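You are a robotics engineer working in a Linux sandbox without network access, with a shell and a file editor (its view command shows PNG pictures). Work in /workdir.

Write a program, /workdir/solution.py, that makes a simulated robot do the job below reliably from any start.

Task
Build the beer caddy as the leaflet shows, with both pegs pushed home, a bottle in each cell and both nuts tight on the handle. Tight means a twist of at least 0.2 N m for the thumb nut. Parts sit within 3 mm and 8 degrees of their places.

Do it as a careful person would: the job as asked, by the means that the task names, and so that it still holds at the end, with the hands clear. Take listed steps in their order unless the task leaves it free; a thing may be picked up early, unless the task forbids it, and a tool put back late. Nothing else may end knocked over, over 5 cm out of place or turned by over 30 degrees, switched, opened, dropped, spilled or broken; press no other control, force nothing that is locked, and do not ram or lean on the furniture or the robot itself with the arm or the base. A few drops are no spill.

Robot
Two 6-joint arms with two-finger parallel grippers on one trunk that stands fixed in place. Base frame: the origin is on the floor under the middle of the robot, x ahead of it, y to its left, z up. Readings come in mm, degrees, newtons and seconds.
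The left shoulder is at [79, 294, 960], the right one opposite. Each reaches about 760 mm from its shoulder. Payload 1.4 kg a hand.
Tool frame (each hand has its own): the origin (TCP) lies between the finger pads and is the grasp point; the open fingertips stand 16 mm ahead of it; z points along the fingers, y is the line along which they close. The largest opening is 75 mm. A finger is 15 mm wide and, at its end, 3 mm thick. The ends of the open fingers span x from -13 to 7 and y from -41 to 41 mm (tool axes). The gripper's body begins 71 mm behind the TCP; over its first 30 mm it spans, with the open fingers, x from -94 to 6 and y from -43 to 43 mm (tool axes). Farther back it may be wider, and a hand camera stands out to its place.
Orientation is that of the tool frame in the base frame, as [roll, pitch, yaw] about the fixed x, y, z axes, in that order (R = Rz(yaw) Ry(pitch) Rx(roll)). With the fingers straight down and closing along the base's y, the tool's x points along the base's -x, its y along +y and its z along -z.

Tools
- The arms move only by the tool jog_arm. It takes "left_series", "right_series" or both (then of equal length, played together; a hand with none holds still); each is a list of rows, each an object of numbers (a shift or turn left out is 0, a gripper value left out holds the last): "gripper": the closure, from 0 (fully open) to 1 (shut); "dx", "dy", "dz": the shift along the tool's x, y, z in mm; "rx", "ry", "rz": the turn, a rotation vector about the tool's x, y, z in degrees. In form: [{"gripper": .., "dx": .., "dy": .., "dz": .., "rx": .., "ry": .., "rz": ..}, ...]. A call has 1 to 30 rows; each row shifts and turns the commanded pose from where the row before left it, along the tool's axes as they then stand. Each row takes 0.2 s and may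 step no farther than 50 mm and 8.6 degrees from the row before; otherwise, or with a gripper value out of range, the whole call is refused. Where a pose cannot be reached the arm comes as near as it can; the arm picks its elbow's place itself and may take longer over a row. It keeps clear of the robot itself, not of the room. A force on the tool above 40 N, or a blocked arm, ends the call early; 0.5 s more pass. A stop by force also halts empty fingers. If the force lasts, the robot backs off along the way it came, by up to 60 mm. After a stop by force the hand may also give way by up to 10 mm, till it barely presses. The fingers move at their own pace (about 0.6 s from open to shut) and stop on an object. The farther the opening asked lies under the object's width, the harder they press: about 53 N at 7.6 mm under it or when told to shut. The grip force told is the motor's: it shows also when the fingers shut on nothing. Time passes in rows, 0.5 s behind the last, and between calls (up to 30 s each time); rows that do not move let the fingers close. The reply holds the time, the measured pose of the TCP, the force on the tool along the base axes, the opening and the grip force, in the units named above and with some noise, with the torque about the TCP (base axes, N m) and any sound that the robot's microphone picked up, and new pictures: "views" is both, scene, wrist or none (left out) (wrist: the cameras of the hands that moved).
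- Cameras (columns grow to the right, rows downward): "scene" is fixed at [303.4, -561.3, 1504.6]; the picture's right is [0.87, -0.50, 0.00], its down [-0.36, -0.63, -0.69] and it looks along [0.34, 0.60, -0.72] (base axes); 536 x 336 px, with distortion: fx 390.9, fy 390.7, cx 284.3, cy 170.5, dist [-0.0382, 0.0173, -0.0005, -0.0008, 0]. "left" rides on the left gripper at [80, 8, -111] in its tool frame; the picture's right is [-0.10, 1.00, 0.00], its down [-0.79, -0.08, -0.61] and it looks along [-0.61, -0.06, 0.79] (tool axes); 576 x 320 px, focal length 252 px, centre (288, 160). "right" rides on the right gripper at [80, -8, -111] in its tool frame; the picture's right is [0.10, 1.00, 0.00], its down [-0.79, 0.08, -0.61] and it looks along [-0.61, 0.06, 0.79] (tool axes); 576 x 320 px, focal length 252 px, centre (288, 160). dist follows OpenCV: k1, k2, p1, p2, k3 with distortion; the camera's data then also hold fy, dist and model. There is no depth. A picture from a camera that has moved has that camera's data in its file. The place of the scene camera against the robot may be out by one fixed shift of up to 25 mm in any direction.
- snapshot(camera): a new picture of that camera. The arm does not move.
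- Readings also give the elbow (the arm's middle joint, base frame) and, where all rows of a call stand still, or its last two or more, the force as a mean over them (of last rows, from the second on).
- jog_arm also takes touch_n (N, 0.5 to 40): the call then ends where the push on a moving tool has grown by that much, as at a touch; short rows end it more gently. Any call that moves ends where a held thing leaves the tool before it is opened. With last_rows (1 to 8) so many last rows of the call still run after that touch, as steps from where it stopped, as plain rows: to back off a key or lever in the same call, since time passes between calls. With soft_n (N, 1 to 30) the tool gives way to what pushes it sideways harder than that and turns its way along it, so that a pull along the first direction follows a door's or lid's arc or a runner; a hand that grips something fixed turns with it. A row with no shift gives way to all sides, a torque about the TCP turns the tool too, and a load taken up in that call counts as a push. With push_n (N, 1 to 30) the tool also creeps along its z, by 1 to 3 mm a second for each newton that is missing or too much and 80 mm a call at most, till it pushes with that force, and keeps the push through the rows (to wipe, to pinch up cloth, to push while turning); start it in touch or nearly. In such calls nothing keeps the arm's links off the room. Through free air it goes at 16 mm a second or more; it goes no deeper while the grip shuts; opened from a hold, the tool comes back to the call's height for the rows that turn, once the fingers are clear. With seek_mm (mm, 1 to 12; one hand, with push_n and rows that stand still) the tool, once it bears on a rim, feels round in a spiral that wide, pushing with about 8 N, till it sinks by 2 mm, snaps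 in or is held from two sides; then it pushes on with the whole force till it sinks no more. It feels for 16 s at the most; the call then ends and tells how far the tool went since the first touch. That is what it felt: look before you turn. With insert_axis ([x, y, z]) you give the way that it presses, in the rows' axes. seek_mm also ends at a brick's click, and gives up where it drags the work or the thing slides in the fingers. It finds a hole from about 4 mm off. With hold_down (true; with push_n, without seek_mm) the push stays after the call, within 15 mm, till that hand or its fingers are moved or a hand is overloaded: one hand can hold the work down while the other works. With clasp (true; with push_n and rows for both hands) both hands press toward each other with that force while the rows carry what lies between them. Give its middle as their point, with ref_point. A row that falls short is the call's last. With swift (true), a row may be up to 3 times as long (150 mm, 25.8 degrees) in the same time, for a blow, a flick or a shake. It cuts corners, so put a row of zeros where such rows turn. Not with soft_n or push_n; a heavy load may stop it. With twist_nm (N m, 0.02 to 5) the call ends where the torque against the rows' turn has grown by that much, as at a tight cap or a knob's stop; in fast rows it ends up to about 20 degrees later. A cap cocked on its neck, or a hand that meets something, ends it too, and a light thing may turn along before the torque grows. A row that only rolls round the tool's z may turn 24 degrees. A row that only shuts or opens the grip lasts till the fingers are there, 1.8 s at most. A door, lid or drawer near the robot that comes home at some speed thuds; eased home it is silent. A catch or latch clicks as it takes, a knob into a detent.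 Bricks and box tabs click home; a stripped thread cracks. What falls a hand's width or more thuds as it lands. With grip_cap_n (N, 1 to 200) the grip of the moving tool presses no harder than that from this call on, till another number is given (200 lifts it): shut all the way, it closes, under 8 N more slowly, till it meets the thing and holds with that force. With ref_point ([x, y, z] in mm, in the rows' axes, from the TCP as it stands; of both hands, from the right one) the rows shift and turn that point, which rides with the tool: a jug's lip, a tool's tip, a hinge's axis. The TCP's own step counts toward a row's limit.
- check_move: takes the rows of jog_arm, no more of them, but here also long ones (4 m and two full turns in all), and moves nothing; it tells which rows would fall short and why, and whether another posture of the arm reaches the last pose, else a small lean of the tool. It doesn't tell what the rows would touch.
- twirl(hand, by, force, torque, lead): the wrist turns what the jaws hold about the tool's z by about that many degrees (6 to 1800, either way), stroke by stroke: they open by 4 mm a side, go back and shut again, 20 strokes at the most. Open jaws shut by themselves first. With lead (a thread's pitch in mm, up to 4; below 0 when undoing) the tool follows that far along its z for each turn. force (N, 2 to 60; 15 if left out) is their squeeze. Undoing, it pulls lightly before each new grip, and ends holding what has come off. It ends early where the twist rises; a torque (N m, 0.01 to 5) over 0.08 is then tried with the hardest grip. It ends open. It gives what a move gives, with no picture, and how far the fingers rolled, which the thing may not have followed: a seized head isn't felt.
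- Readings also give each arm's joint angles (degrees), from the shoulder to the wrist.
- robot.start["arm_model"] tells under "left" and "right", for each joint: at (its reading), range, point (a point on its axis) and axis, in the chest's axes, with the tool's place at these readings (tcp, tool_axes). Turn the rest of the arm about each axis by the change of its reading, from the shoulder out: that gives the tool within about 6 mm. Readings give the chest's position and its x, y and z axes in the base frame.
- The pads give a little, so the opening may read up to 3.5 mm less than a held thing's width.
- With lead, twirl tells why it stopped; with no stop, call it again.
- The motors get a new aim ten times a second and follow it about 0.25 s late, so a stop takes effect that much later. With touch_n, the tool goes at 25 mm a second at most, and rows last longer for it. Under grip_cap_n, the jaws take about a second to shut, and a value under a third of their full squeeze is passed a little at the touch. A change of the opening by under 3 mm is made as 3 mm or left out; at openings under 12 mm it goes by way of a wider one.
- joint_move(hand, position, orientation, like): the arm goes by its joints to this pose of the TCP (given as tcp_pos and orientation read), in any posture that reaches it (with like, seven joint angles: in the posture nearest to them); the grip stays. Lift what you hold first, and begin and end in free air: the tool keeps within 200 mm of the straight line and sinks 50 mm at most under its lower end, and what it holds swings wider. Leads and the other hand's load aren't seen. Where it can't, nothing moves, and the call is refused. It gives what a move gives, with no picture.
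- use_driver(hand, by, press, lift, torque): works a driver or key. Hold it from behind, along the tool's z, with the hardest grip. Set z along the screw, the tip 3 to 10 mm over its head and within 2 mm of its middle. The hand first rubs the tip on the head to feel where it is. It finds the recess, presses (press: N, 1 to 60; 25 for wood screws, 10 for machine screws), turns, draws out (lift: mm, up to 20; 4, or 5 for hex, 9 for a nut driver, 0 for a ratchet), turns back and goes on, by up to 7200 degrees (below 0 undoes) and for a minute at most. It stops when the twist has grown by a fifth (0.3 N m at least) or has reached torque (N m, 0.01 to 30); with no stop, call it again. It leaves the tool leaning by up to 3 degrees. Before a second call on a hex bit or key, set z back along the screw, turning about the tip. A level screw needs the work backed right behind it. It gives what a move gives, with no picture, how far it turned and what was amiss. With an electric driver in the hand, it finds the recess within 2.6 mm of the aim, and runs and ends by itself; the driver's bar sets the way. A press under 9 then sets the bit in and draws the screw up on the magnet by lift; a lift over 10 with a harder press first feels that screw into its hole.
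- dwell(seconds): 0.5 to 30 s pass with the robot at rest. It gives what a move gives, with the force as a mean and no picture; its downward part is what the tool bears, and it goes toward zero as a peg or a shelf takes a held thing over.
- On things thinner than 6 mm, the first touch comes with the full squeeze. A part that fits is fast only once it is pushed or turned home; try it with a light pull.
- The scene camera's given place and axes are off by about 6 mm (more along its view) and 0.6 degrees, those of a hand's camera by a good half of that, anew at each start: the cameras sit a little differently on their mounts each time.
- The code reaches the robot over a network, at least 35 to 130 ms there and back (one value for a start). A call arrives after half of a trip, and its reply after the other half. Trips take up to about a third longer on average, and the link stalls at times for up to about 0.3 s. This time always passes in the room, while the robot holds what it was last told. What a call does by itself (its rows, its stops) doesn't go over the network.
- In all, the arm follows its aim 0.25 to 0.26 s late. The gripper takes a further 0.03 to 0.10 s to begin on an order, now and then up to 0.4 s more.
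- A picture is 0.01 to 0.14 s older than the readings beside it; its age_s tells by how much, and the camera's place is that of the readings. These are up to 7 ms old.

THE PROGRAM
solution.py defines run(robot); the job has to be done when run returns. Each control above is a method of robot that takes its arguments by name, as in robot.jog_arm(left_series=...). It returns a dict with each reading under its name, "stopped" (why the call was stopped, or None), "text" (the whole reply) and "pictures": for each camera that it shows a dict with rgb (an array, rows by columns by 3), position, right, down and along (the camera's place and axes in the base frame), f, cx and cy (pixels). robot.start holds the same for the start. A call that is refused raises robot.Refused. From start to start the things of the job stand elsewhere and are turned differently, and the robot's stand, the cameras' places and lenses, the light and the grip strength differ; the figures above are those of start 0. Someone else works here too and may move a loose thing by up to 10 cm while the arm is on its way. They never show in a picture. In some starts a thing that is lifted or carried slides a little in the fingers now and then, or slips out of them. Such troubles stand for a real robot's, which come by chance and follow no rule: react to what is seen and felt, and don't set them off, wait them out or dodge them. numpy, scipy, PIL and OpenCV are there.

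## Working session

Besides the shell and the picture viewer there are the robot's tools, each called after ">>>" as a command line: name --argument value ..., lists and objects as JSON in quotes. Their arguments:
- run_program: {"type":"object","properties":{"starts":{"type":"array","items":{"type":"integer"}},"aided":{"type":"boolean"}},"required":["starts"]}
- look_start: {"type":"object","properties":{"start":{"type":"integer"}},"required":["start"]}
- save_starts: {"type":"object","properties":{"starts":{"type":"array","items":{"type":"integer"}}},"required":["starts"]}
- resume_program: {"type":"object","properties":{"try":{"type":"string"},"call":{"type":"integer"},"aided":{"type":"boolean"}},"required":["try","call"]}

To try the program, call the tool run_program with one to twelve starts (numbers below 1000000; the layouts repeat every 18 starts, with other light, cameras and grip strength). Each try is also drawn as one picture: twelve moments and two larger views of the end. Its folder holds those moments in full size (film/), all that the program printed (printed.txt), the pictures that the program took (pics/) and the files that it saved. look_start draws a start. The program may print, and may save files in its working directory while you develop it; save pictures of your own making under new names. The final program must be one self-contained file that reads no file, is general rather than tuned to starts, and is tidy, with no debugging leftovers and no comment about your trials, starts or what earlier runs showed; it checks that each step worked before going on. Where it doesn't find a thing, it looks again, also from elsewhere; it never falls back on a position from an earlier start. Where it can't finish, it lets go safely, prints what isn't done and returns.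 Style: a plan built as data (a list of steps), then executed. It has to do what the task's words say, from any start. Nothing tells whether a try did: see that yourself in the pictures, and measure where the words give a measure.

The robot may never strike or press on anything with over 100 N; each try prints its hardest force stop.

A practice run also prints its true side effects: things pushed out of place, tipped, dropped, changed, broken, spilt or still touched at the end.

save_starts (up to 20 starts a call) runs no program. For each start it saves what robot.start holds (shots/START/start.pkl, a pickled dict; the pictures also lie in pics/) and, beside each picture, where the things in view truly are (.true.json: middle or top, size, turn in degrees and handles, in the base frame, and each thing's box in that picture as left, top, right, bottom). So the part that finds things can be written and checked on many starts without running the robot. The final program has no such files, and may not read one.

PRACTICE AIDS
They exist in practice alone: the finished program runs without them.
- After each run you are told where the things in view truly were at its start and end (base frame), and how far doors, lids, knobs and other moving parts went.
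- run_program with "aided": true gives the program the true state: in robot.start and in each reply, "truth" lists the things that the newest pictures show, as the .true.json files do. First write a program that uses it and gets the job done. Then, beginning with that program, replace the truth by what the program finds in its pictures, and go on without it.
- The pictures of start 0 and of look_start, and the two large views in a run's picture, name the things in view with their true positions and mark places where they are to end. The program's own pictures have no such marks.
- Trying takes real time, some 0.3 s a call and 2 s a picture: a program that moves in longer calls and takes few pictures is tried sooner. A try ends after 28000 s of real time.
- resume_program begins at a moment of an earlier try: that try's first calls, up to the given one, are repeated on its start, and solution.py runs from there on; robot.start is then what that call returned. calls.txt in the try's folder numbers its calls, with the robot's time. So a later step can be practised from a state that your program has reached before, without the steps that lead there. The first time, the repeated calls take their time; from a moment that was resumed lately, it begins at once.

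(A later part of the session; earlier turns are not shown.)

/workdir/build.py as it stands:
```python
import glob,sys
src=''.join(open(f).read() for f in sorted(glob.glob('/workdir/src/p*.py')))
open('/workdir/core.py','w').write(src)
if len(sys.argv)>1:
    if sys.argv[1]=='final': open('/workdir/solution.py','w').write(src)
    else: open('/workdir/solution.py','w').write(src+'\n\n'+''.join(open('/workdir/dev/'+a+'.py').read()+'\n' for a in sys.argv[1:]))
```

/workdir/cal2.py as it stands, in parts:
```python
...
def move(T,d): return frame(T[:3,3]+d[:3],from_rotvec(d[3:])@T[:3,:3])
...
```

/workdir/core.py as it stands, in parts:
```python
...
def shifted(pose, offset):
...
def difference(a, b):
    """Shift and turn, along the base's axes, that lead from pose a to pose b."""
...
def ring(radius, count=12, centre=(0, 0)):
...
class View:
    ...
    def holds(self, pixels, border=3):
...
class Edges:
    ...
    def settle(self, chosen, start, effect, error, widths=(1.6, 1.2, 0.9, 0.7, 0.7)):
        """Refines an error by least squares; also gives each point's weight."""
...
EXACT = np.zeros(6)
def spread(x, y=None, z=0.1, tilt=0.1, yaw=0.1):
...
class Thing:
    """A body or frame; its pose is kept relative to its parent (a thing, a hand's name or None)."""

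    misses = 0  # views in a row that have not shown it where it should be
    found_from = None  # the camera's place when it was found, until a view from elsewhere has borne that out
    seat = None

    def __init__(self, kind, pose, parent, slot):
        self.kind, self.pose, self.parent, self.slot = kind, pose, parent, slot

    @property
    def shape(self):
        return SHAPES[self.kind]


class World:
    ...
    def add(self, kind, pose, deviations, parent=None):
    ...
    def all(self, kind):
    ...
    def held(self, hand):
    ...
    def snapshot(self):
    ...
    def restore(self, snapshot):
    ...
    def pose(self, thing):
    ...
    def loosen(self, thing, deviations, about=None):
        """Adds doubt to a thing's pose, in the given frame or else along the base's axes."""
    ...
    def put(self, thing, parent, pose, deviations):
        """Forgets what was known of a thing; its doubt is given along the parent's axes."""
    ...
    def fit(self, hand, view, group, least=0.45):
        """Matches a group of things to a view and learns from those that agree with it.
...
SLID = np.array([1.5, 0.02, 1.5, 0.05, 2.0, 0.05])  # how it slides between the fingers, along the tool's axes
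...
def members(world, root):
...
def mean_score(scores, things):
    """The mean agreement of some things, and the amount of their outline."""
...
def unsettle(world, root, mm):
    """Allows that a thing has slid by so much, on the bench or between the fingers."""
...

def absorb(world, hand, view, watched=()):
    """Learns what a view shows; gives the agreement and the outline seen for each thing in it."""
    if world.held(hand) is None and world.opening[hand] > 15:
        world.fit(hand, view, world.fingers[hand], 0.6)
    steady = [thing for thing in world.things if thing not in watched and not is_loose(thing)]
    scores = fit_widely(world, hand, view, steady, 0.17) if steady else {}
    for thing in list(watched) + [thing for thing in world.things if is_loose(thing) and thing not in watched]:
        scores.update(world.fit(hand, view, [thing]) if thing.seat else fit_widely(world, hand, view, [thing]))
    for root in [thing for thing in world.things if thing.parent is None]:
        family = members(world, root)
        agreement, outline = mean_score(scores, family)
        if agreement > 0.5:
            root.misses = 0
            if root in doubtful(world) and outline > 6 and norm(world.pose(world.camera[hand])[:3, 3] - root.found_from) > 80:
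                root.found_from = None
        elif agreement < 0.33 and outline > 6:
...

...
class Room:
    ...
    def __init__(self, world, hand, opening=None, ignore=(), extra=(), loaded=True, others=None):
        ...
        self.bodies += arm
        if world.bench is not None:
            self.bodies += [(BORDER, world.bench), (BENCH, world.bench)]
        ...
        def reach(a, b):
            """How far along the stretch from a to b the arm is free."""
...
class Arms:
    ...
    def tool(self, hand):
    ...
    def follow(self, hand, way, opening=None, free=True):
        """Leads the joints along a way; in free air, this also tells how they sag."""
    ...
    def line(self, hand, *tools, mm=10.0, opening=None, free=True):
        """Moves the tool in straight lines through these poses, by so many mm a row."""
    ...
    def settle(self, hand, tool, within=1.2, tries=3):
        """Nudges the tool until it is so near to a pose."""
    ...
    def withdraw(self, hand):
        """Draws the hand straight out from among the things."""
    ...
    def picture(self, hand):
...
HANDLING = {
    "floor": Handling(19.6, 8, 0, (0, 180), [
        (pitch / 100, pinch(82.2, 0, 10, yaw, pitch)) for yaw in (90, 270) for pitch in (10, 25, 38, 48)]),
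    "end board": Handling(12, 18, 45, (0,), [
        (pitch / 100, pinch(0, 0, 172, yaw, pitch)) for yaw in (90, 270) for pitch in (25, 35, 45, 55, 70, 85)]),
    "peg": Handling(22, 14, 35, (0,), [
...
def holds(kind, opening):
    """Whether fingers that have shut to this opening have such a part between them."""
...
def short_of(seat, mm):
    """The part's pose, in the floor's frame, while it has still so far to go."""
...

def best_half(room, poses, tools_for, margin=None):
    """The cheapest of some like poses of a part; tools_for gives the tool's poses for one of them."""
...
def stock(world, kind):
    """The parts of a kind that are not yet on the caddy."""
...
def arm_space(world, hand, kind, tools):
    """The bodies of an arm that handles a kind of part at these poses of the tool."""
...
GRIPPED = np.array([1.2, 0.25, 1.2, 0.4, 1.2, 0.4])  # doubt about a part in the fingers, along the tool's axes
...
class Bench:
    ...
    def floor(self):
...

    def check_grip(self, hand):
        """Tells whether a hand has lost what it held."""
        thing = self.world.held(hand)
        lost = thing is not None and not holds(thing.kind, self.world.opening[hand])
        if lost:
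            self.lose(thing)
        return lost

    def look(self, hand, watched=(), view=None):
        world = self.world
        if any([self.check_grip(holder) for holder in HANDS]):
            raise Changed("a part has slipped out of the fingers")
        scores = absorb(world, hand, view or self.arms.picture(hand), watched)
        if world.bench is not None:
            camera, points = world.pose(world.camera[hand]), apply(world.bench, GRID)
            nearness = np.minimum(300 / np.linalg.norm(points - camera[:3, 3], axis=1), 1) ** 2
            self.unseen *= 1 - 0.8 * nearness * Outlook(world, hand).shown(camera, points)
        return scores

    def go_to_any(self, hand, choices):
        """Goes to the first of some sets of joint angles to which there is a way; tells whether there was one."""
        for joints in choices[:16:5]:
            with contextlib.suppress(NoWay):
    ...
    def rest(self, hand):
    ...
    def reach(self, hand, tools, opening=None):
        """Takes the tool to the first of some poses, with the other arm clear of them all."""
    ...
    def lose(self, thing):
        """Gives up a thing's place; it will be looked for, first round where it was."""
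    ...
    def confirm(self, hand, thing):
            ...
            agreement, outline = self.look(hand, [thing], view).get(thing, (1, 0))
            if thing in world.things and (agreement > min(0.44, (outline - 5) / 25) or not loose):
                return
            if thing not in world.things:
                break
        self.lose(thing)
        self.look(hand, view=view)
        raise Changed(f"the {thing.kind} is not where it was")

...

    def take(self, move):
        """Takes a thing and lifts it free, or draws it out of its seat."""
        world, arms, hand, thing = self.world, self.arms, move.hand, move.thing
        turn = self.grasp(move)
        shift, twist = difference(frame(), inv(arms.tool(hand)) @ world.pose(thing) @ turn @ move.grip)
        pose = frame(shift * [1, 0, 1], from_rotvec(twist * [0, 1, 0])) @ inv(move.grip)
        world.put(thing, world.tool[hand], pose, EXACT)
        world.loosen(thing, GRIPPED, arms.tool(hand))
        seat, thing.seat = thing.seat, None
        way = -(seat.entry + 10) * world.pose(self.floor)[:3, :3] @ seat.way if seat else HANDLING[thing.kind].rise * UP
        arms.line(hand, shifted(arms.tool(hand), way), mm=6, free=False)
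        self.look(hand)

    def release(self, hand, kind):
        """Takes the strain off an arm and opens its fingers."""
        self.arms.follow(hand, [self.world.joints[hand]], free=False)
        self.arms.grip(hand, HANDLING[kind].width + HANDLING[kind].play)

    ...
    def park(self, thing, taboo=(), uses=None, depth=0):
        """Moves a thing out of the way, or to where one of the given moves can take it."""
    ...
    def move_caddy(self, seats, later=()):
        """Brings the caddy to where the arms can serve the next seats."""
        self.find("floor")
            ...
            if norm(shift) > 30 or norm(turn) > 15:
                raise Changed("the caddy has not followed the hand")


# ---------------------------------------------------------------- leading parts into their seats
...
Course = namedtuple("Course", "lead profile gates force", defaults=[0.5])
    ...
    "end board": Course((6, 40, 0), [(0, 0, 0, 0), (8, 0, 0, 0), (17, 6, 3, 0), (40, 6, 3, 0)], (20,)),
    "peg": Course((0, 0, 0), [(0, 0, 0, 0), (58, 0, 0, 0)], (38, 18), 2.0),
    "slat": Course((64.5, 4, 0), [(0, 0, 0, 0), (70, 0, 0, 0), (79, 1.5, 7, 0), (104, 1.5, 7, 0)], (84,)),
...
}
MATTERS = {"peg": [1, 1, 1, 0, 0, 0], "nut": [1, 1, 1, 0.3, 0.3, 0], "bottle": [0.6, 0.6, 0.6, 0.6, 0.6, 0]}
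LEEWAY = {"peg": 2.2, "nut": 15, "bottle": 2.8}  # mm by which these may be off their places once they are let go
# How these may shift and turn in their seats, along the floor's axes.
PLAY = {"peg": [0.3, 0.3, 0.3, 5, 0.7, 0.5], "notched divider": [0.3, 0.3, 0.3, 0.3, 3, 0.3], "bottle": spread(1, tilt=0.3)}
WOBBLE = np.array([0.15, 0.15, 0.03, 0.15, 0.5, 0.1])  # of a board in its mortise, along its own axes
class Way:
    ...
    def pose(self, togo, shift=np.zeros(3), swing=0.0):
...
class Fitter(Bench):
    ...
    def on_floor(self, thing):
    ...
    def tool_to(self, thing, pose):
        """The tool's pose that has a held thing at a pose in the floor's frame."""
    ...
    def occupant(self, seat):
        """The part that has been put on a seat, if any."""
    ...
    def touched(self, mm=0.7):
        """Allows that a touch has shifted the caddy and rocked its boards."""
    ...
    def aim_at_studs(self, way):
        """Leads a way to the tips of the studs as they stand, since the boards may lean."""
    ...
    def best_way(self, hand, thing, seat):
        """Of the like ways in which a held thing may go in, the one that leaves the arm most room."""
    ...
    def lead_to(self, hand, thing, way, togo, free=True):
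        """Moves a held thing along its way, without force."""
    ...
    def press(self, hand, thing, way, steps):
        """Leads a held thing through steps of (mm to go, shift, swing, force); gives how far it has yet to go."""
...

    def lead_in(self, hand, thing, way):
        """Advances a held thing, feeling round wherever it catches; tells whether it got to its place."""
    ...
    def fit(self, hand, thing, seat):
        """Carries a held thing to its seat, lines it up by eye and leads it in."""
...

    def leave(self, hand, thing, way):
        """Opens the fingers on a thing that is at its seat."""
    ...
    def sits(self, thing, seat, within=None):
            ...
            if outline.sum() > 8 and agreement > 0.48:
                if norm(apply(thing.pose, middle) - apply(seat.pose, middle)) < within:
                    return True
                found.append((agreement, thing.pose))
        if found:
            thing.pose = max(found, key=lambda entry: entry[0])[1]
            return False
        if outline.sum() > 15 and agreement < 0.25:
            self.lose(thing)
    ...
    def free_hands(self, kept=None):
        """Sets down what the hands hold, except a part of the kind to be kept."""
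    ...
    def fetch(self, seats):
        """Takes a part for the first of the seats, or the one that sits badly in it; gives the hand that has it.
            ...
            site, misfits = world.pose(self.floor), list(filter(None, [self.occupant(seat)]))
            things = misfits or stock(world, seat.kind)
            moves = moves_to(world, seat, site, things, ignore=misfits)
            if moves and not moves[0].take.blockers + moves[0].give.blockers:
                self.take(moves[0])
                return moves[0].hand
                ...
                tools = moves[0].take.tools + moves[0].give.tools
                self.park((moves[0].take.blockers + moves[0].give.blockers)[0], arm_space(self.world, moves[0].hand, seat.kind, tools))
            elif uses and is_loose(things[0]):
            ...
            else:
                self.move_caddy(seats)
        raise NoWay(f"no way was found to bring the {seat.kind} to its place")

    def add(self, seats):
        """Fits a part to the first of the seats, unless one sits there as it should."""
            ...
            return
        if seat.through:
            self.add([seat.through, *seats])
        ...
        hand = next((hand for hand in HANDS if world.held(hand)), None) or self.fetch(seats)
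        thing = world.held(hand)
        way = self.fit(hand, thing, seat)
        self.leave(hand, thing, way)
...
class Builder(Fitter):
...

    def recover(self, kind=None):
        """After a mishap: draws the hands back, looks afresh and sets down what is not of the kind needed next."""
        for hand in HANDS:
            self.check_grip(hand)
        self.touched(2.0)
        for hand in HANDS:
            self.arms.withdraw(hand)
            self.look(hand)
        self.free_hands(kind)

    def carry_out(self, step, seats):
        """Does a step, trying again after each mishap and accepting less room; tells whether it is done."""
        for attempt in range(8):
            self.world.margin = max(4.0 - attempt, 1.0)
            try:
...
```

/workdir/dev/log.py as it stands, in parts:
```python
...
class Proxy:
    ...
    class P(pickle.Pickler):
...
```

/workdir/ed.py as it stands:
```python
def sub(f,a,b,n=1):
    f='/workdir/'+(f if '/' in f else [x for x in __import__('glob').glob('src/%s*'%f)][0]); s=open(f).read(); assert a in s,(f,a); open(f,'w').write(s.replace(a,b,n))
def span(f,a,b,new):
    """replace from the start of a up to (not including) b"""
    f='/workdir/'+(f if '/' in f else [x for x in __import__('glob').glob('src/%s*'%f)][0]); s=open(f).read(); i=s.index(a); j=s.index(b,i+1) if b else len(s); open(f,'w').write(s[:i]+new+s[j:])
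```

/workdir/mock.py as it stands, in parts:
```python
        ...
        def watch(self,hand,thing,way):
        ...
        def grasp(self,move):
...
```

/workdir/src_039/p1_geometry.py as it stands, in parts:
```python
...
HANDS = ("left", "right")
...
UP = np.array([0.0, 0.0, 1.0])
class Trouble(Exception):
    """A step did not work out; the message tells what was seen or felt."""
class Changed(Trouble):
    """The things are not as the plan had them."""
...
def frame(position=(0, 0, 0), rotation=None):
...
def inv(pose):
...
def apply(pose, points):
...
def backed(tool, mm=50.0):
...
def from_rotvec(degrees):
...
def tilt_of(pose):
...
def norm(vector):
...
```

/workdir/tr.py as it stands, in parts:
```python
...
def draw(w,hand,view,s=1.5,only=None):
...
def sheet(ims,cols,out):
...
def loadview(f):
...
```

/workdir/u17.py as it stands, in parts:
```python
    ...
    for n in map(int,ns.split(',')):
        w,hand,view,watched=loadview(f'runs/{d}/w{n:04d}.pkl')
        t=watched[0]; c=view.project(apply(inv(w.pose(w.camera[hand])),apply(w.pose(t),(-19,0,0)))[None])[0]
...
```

```bash
cd /workdir && cat > e71.py <<'EOF'
from ed import *
sub('p5','''def absorb(world''','''def refind(world, hand, view, root):
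    """Tries places all round for a thing that a view does not show where it was; gives the scores at the best one."""
    family, before, found = members(world, root), world.snapshot(), [(0.0, {}, world.snapshot())]
    for offset in np.vstack([ring(25, 6), ring(52, 12), ring(82, 18)]):
        root.pose = shifted(root.pose, (*offset, 0))
        unsettle(world, root, 9)
        scores = world.fit(hand, view, family)
        agreement, outline = mean_score(scores, family)
        found.append(((agreement - 0.58) * (outline > 20) * outline, scores, world.snapshot()))
        world.restore(before)
    _, scores, best = max(found, key=lambda entry: entry[0])
    world.restore(best)
    return scores


def absorb(world''')
sub('p5','''    for thing in list(watched) + [thing''','''    for floor in world.all("floor"):
        agreement, outline = mean_score(scores, members(world, floor))
        if agreement < 0.3 and outline > 20 and members(world, floor)[1:]:
            scores |= refind(world, hand, view, floor)
    for thing in list(watched) + [thing''')
EOF
python e71.py && python build.py && cat > u21.py <<'EOF'
from tr import *
import sys,time,core
ims=[]
for a in sys.argv[1:]:
    d,ns=a.split(':')
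    for n in map(int,ns.split(',')):
        w,hand,view,watched=loadview(f'runs/{d}/w{n:04d}.pkl'); fl=w.all('floor')[0]; P=w.pose(fl); t=time.time()
        sc=absorb(w,hand,view,watched); s,tn=difference(P,w.pose(fl))
        print(d,n,np.round(mean_score(sc,members(w,fl)),2),'shift',P[:3,:3].T@s,'turn %.1f'%tn[2],'%.1fs'%(time.time()-t),flush=True)
        im=cv2.resize(draw(w,hand,view),(432,240),interpolation=cv2.INTER_AREA); cv2.putText(im,f'{d[4:]} {n}',(4,18),0,0.6,(0,255,255),2); ims.append(im)
sheet(ims,4,'v/a.png')
EOF
OMP_NUM_THREADS=1 python u21.py 039_start35:394,464,701,703,705,753 039_start18:340,343,345 039_start31:687,689,691 039_start25:25 039_start32:168,346,502 039_start33:439,441,443 039_start28:603
```

```text
039_start35 394 [ 0.82 76.69] shift [23.23  2.35 -0.03] turn -0.1 1.4s
039_start35 464 [ 0.81 77.23] shift [27.63  2.21 -0.06] turn 1.5 1.5s
039_start35 701 [ 0.01 18.48] shift [-0.02  0.04 -0.  ] turn 0.0 0.1s
039_start35 703 [ 0.8  85.85] shift [-46.89  -0.88  -0.01] turn -0.8 0.8s
039_start35 705 [  0.86 146.5 ] shift [-46.75  -1.71   0.02] turn -1.0 1.8s
039_start35 753 [ 0.22 44.87] shift [-0.02  0.   -0.01] turn 0.0 0.9s
039_start18 340 [ 0.79 54.39] shift [-35.84   2.45   0.01] turn 0.1 1.9s
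039_start18 343 [ 0.81 68.72] shift [-56.43  -7.84  -0.02] turn -5.3 1.9s
039_start18 345 [  0.8  188.52] shift [-56.78  -8.46   0.02] turn -5.3 2.7s
039_start31 687 [ 0.77 85.01] shift [-39.82   1.1   -0.03] turn -0.0 0.9s
039_start31 689 [ 0.79 81.78] shift [-51.48   5.41  -0.04] turn 2.5 0.8s
039_start31 691 [  0.82 199.92] shift [-51.04   4.88  -0.02] turn 2.8 3.2s
039_start25 25 [ 0.21 61.39] shift [ 2.49 -1.39  0.  ] turn 0.5 0.6s
039_start32 168 [  0.87 245.27] shift [38.74 -2.32 -0.01] turn 0.1 3.1s
039_start32 346 [ 0.81 72.22] shift [25.14  4.02  0.01] turn 0.5 1.4s
039_start32 502 [ 0.85 80.23] shift [-28.22   3.13   0.04] turn -1.4 1.0s
039_start33 439 [ 0.81 85.4 ] shift [-35.24   2.71   0.  ] turn -0.0 1.0s
039_start33 441 [ 0.83 86.3 ] shift [-57.54  -4.99   0.03] turn -3.0 0.9s
039_start33 443 [  0.9  270.41] shift [-58.17  -7.65  -0.02] turn -4.0 2.6s
039_start28 603 [  0.72 264.63] shift [0.06 0.13 0.01] turn -0.0 0.1s
```

View /workdir/v/a.png

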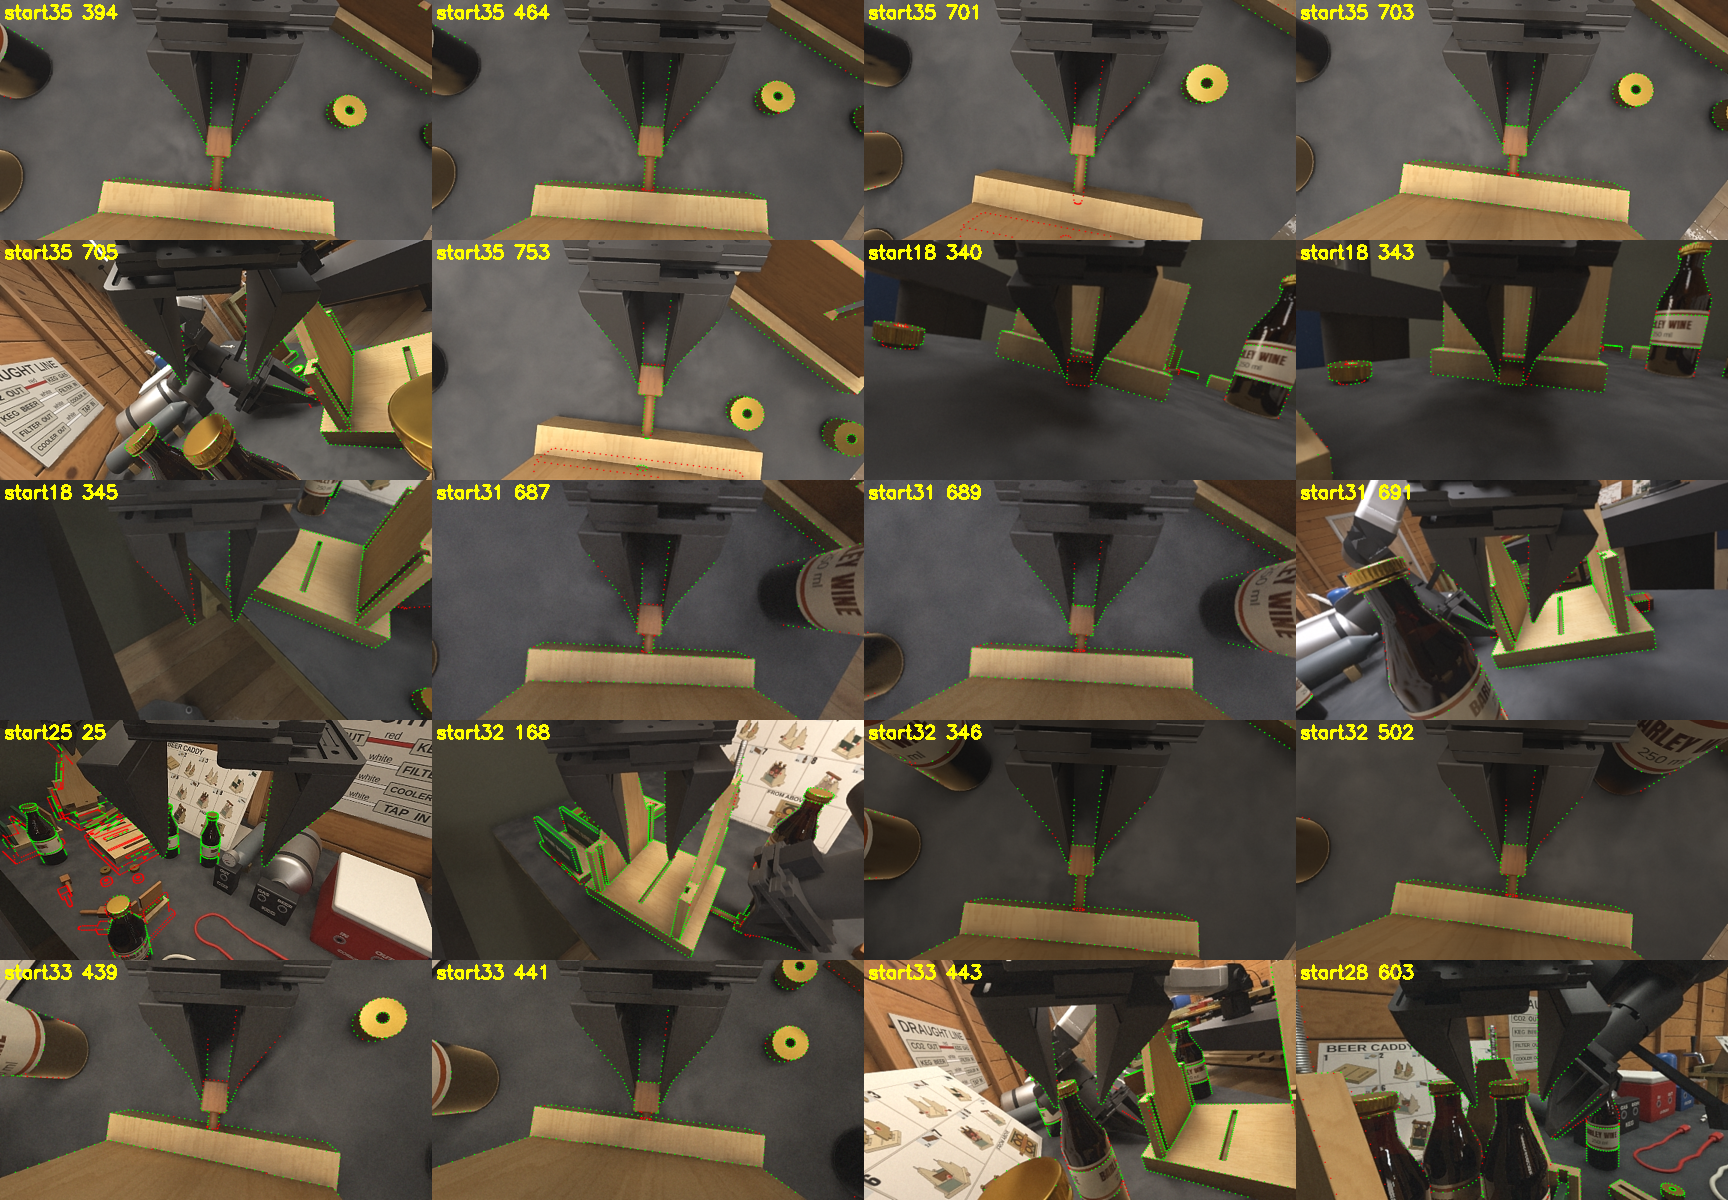

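```bash
cd /workdir && cat > e72.py <<'EOF'
from ed import *
sub('p5','agreement < 0.3 and outline > 20 and','agreement < 0.3 and outline > 15 and')
sub('p4','''    seat = None
''','''    seat = None  # its place on the caddy, once it has been put there
    berth = None  # while it is held: the parent, pose and seat of the rack or seat that it came from or goes to
''')
sub('p8','''def best_half(''','''def is_started(seat, pose):
    """Whether a part at this pose in the floor's frame has entered its seat, if only part of the way."""
    togo = (seat.pose - pose)[:3, 3] @ seat.way
    return togo < seat.entry - 4 and norm((short_of(seat, togo) - pose)[:3, 3]) < 5


def best_half(''')
span('p9','    def check_grip','        if world.bench is not None:','''    def check_grip(self, hand):
        """Tells whether a hand has lost what it held; over its rack or seat, a part mostly falls back into that."""
        world, thing = self.world, self.world.held(hand)
        if thing is None or holds(thing.kind, world.opening[hand]):
            return False
        parent, pose, seat = thing.berth
        if parent and norm((world.pose(parent) @ pose - world.pose(thing))[:2, 3]) < 20:
            world.put(thing, parent, pose, spread(1, z=1, tilt=0.7, yaw=0.7))
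            thing.seat = seat
        else:
            self.lose(thing)
        self.release(hand, thing.kind)
        return True

    def look(self, hand, watched=(), view=None):
        world = self.world
        if any([self.check_grip(holder) for holder in HANDS]):
            raise Changed("a part has slipped out of the fingers")
        scores = absorb(world, hand, view or self.arms.picture(hand), watched)
        if watched and any(floor.misses >= 4 for floor in world.all("floor")):
            raise Changed("the caddy is not where it was")
''')
sub('p9','''            if thing in world.things and (agreement > min(0.44, (outline - 5) / 25) or not loose):
                return
            if thing not in world.things:
                break
''','''            if thing not in world.things:
                break
            if agreement > min(0.44 if loose else 0.2, (outline - 5) / 25) or thing.seat:
                return
''')
span('p9','    def take(self','    def release(','''    def take(self, move):
        """Takes a thing and lifts it free; one that has entered its seat stays in it."""
        world, arms, hand, thing = self.world, self.arms, move.hand, move.thing
        turn = self.grasp(move)
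        seat, thing.berth = thing.seat, (thing.parent, thing.pose, thing.seat)
        started = seat and is_started(seat, thing.pose)
        shift, twist = difference(frame(), inv(arms.tool(hand)) @ world.pose(thing) @ turn @ move.grip)
        pose = frame(shift * [1, 0, 1], from_rotvec(twist * [0, 1, 0])) @ inv(move.grip)
        world.put(thing, world.tool[hand], pose, EXACT)
        world.loosen(thing, GRIPPED, arms.tool(hand))
        thing.seat = None
        if not started:
            way = -(seat.entry + 10) * world.pose(self.floor)[:3, :3] @ seat.way if seat else HANDLING[thing.kind].rise * UP
            arms.line(hand, shifted(arms.tool(hand), way), mm=6, free=False)
        self.look(hand)

''')
sub('p9','''        """Brings the caddy to where the arms can serve the next seats."""''','''        """Brings the caddy to where the arms can serve the next seats; tells whether it had to be moved."""''')
sub('p9','''                raise Changed("the caddy has not followed the hand")
''','''                raise Changed("the caddy has not followed the hand")
        return bool(route)
''')
sub('pa','"peg": Course((0, 0, 0),','"peg": Course((26, 0, 0),')
sub('pa','MATTERS = {"peg": [1, 1, 1, 0, 0, 0],','MATTERS = {"peg": [1, 1, 2.5, 1, 1, 0.5],')
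sub('pa','"peg": [0.3, 0.3, 0.3, 5, 0.7, 0.5]','"peg": [0.3, 0.3, 0.3, 8, 0.7, 0.5]')
span('pa','    def lead_in(','    def leave(','''    def review(self, hand, thing, eye):
        """Looks at a held thing after it has touched the caddy; gives it in the floor's frame."""
        self.touched()
        self.world.loosen(thing, SLID, self.arms.tool(hand))
        self.look(eye, [thing])
        return self.on_floor(thing)

    def lead_in(self, hand, thing, way, eye):
        """Advances a held thing, feeling round wherever it catches; tells whether it got to its place."""
        seat, still = way.seat, np.zeros(3)
        across = np.linalg.svd(seat.way[None])[2][1:]
        togo, stride, effort = way.togo(self.on_floor(thing)), 4.0, 0
        while effort < 6 and togo > way.end + 2:
            goal = max([togo - stride, way.end - 1.5] + [gate - 4 for gate in way.course.gates if gate < togo - 1])
            if effort == 0:
                levels = np.linspace(togo, goal, int((togo - goal) / 3) + 3)[1:]
                steps = [(level, still, 0, 0.5 * seat.way) for level in levels]
            else:
                goal, force = togo - 2, (1 + 0.3 * effort) * seat.way
                steps = [(goal, 0.6 * effort * side, 0.4 * effort * np.sin(0.3 * turn), force + 0.25 * effort * side)
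                         for turn in range(1, 21) for side in [ring(1, 8)[turn % 8] @ across]]
                steps += [(goal, still, 0, force)]
            before, togo = togo, self.press(hand, thing, way, steps + steps[-1:])
            if effort and (thing.kind == "peg" or effort % 3 == 0):  # a peg that catches shoves the caddy along
                togo = way.togo(self.review(hand, thing, eye))
            went = before - togo > max(0.5 * (before - goal), 2 if effort else 0)
            stride, effort = min(2 * stride, 20) if went and togo < goal + 2.5 else 4.0, 0 if went else effort + 1
        if togo < way.end + 3:  # it may have dropped in while it was still dipped
            self.press(hand, thing, way, [(way.end - 0.5, still, 0, way.course.force * seat.way)] * 3)
        return togo < way.end + 3

    def line_up(self, hand, thing, way, eye):
        """Brings a held thing to just before its seat, by eye."""
        for gap in (8, 3):
            self.lead_to(hand, thing, way, way.seat.entry + gap)
            self.look(eye, [thing])
            if thing.kind in ("handle", "nut"):
                self.aim_at_studs(way)
        self.arms.settle(hand, self.tool_to(thing, way.pose(way.seat.entry + 2)), 0.8)

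    def fit(self, hand, thing, seat):
        """Carries a held thing to its seat and leads it in; gives the way that it went."""
        way = self.best_way(hand, thing, seat)
        if not is_started(seat, self.on_floor(thing)):
            tools = [self.tool_to(thing, way.pose(togo)) for togo in (way.start, seat.entry, way.end)]
            self.reach(hand, tools + [backed(tools[-1])])
        thing.berth = self.floor, way.home, seat
        for _ in range(3):
            self.world.loosen(thing, SLID, self.arms.tool(hand))
            eye = self.watch(hand, thing, way)
            if not is_started(seat, self.on_floor(thing)):
                self.line_up(hand, thing, way, eye)
            done = self.lead_in(hand, thing, way, eye)
            if way.togo(self.review(hand, thing, eye)) < way.end + 4 and done:
                return way
            if not done:
                self.back_out(hand)
        raise Changed(f"the {thing.kind} does not go into its place")

    def back_out(self, hand):
        """Draws a held thing out of its seat, if it is in it; a peg goes by short steps, lest the caddy follow."""
        thing = self.world.held(hand)
        seat = thing and thing.berth[2]
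        for _ in range(8):
            if not seat or not is_started(seat._replace(entry=seat.entry + 14), self.on_floor(thing)):
                return
            way = self.best_way(hand, thing, seat)
            togo = way.togo(self.on_floor(thing)) + 12 if thing.kind == "peg" else way.start
            self.lead_to(hand, thing, way, togo, free=False)
            self.review(hand, thing, hand)

''')
sub('pa','''                if norm(apply(thing.pose, middle) - apply(seat.pose, middle)) < within:
                    return True
                found.append((agreement, thing.pose))
        if found:
            thing.pose = max(found, key=lambda entry: entry[0])[1]
            return False
''','''                rolled = thing.kind == "peg" and tilt_of(thing.pose) > 7
                if norm(apply(thing.pose, middle) - apply(seat.pose, middle)) < within and not rolled:
                    return True
                found.append((agreement, thing.pose))
        if found:
            thing.pose = max(found, key=lambda entry: entry[0])[1]
            if is_started(seat, thing.pose):  # the fingers will square it as they shut
                thing.pose = frame(thing.pose[:3, 3], seat.pose[:3, :3])
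            return False
''')
sub('pa','''            things = misfits or stock(world, seat.kind)
''','''            things = misfits or stock(world, seat.kind)
            if not things:
                raise Trouble(f"the {seat.kind} is lost")
''')
sub('pa','''            else:
                self.move_caddy(seats)
        raise''','''            elif not self.move_caddy(seats):
                break
        raise''')
sub('pa','''                self.park((moves[0].take.blockers + moves[0].give.blockers)[0], arm_space(self.world, moves[0].hand, seat.kind, tools))''',
'''                blockers = moves[0].take.blockers + moves[0].give.blockers
                self.park(blockers[0], arm_space(world, moves[0].hand, seat.kind, tools))''')
span('pa','        if seat.through:','        thing = world.held(hand)\n        way = self.fit','''        if seat.through and not any(map(world.held, HANDS)):
            self.add([seat.through, *seats])
        self.free_hands(None if self.occupant(seat) else seat.kind)
        hand = next((hand for hand in HANDS if world.held(hand)), None) or self.fetch(seats)
''')
span('pb','    def recover(','    def carry_out','''    def recover(self, kind=None):
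        """After a mishap: draws the hands back, looks afresh and sets down what is not of the kind needed next."""
        for hand in HANDS:
            self.check_grip(hand)
            self.back_out(hand)
        self.touched(2.0)
        for hand in HANDS:
            self.arms.withdraw(hand)
            self.look(hand)
            if any(floor.misses for floor in self.world.all("floor")):
                self.rest(hand)
        self.free_hands(kind)

''')
EOF
python e72.py && python build.py && grep -n "class Trouble" -A14 src/p1_geometry.py; cat dev/e2.py; cat mock.py | head -80; cat m4.py
```

```text
17:class Trouble(Exception):
18-    """A step did not work out; the message tells what was seen or felt."""
19-
20-
21-class Changed(Trouble):
22-    """The things are not as the plan had them."""
23-
24-
25-class NoWay(Trouble):
26-    """An arm can't get to a pose without touching something."""
27-
28-
29-class Stopped(Trouble):
30-    """The robot ended a move by itself."""
31-
def run(robot):
    t=time.time()
    if STATE:
        b,n=_load(STATE,None); b.arms.robot=Proxy(robot,n); b.world.read(robot.start); b.arms.reply=robot.start
    else: b=Builder(Proxy(robot))
    try:
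        for i in TODO:
            if isinstance(i,str): exec(i); continue
            if not b.carry_out(PLAN[i],seats_from(i)): print('GAVE UP at',i); break
        if i==len(PLAN)-1 or not STATE: b.clear_hands()
    except Exception as e: log(traceback.format_exc()); print('CRASH',repr(e))
    finish(b); print('real %.0f cpu %.0f'%(time.time()-t,time.process_time()))
from tr import *
import core,sys,time
core.find_missing=lambda *a:None; core.log=lambda *a:None
def make(s,cls=None,verbose=False):
    cls=cls or Bench
    class R: start=pickle.load(open(f'/workdir/shots/{s}/start.pkl','rb'))
    class B(cls):
        rows=0; ev=[]
        def look(self,hand,watched=(),view=None): self.rows+=2; return {}
        def confirm(self,hand,thing): pass
        def sits(self,*a): return True
        def turn_nut(self,*a): return [1.0]
        def line_up(self,seats): self.width=HANDLING[seats[0].kind].width; m=super().line_up(seats); self.ev.append("%s%d"%(seats[0].kind,round(np.degrees(np.arccos(-m[0].grip[2,2]))))); return m
        def slide(self,move):
            super().slide(move); F=self.world.pose(self.floor); self.ev.append('@%.0f,%.0f,%.0f'%(*F[:2,3],yaw_of(F)))
        def watch(self,hand,thing,way):
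            self.doubt_of=lambda t,p,n=[1]:(n.pop() if n else 0,np.ones(6)); return super().watch(hand,thing,way)
        def grasp(self,move):
            self.width=HANDLING[move.thing.kind].width; self.ev.append(move.hand[0]+':'+move.thing.kind.split()[0]); return super().grasp(move)
    b=B(R); w=b.world; A=b.arms; b.ev=[]; tr=truth(s)
    w.bench=[T for n,T in tr if n=='slat rack'][0]
    stand=[T for n,T in tr if n=='divider stand'][0]
    for S,P in((SOUGHT[0],w.bench),(SOUGHT[2],stand)):
        r=w.add(S.members[0][0],P,EXACT)
        for k,*p in S.members[1:]: w.add(k,flat(*p),EXACT,r)
    rnd=np.random.default_rng(s)
    for n,T in tr:
        if n in('floor','bottle','handle','peg','nut'): w.add(n,T@flat(0,0,0,180*(n=='peg')*rnd.integers(2)),EXACT)
    while missing(w):
        k=missing(w)[0].members[0][0]; P=w.bench@flat(*rnd.uniform([-60,-580],[330,-150]),0)
        if Solids([(t.shape,w.pose(t)) for t in w.things]).gaps(apply(P,skin(SHAPES[k],11.))).min()>35: w.add(k,P,EXACT)
    def steer(hand,way,pushes=None): return list(way),np.zeros(6)
    def send(aims,opening=None,**o):
        for h,a in aims.items():
            b.rows+=len(A.commands(h,a))+2; A.aim[h]=a[-1]
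            if min(map(joint_room,a))<-3: b.ev.append('LIMIT%.0f'%min(map(joint_room,a)))
            w.joints[h]=a[-1]
            if opening is not None:
                w.opening[h]=opening or getattr(b,'width',0)
                for f,way in zip(w.fingers[h],(1,-1)): f.pose=frame((0,way*w.opening[h]/2,0))
    A.force=lambda h:0; A.steer=steer; A.send=send; A.picture=lambda h:None
    return b
def top(b,title=''):
    w=b.world; im=np.full((480,400,3),255,np.uint8); P=lambda p:np.c_[(p[:,0]-100)*.5,(500-p[:,1])*.5].astype(np.int32)
    for sh,T,c in [(sh,T,(225,225,255)) for sh,T in b.reserved]+[(t.shape,w.pose(t),(0,0,0)) for t in w.things]:
        cv2.polylines(im,[cv2.convexHull(P(apply(T,sh.corners)))],True,c)
    cv2.putText(im,title,(5,20),0,0.7,(0,0,0),2); cv2.rectangle(im,(0,0),(399,479),(0,0,0),1)
    return im
from mock import *
import traceback
def dump(o,f):
    class P(pickle.Pickler):
        def persistent_id(s,x):
            if isinstance(x,Shape): return ('S',[k for k,v in SHAPES.items() if v is x][0])
            if isinstance(x,type) and getattr(core,x.__name__,None) is x and x.__module__=='core': return ('C',x.__name__)
    with open(f,'wb') as h: P(h).dump(o)
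if __name__=='__main__':
  for s in eval(sys.argv[1]):
    b=make(s,Builder); t=time.time(); out=''
    try:
        for i,st in enumerate(PLAN[:int(sys.argv[2])]):
            for k in range(3):
                try: st.action(b,seats_from(i)); break
                except Changed as e: b.ev.append('(%s)'%e)
            b.ev.append('[%d]'%i)
    except (Trouble,Changed) as e:
        tb=e.__traceback__; fr=[]; loc={}
        while tb: fr.append(tb.tb_frame.f_code.co_name); loc.update({k:v for k,v in tb.tb_frame.f_locals.items() if k in('start','goal','hand','opening','tools')}); tb=tb.tb_next
        out='FAIL %s %s'%(e,'>'.join(fr[1:])); dump((b.world,loc,b.reserved),f'mk/{s}.pkl')
    print(s,'%.0fs cpu, %.0fs sim'%(time.time()-t,b.rows*.2),re.sub(r'\[\d+\] ','',' '.join(b.ev)).replace('bottle','b').replace('handle','h'),out,flush=True)
```

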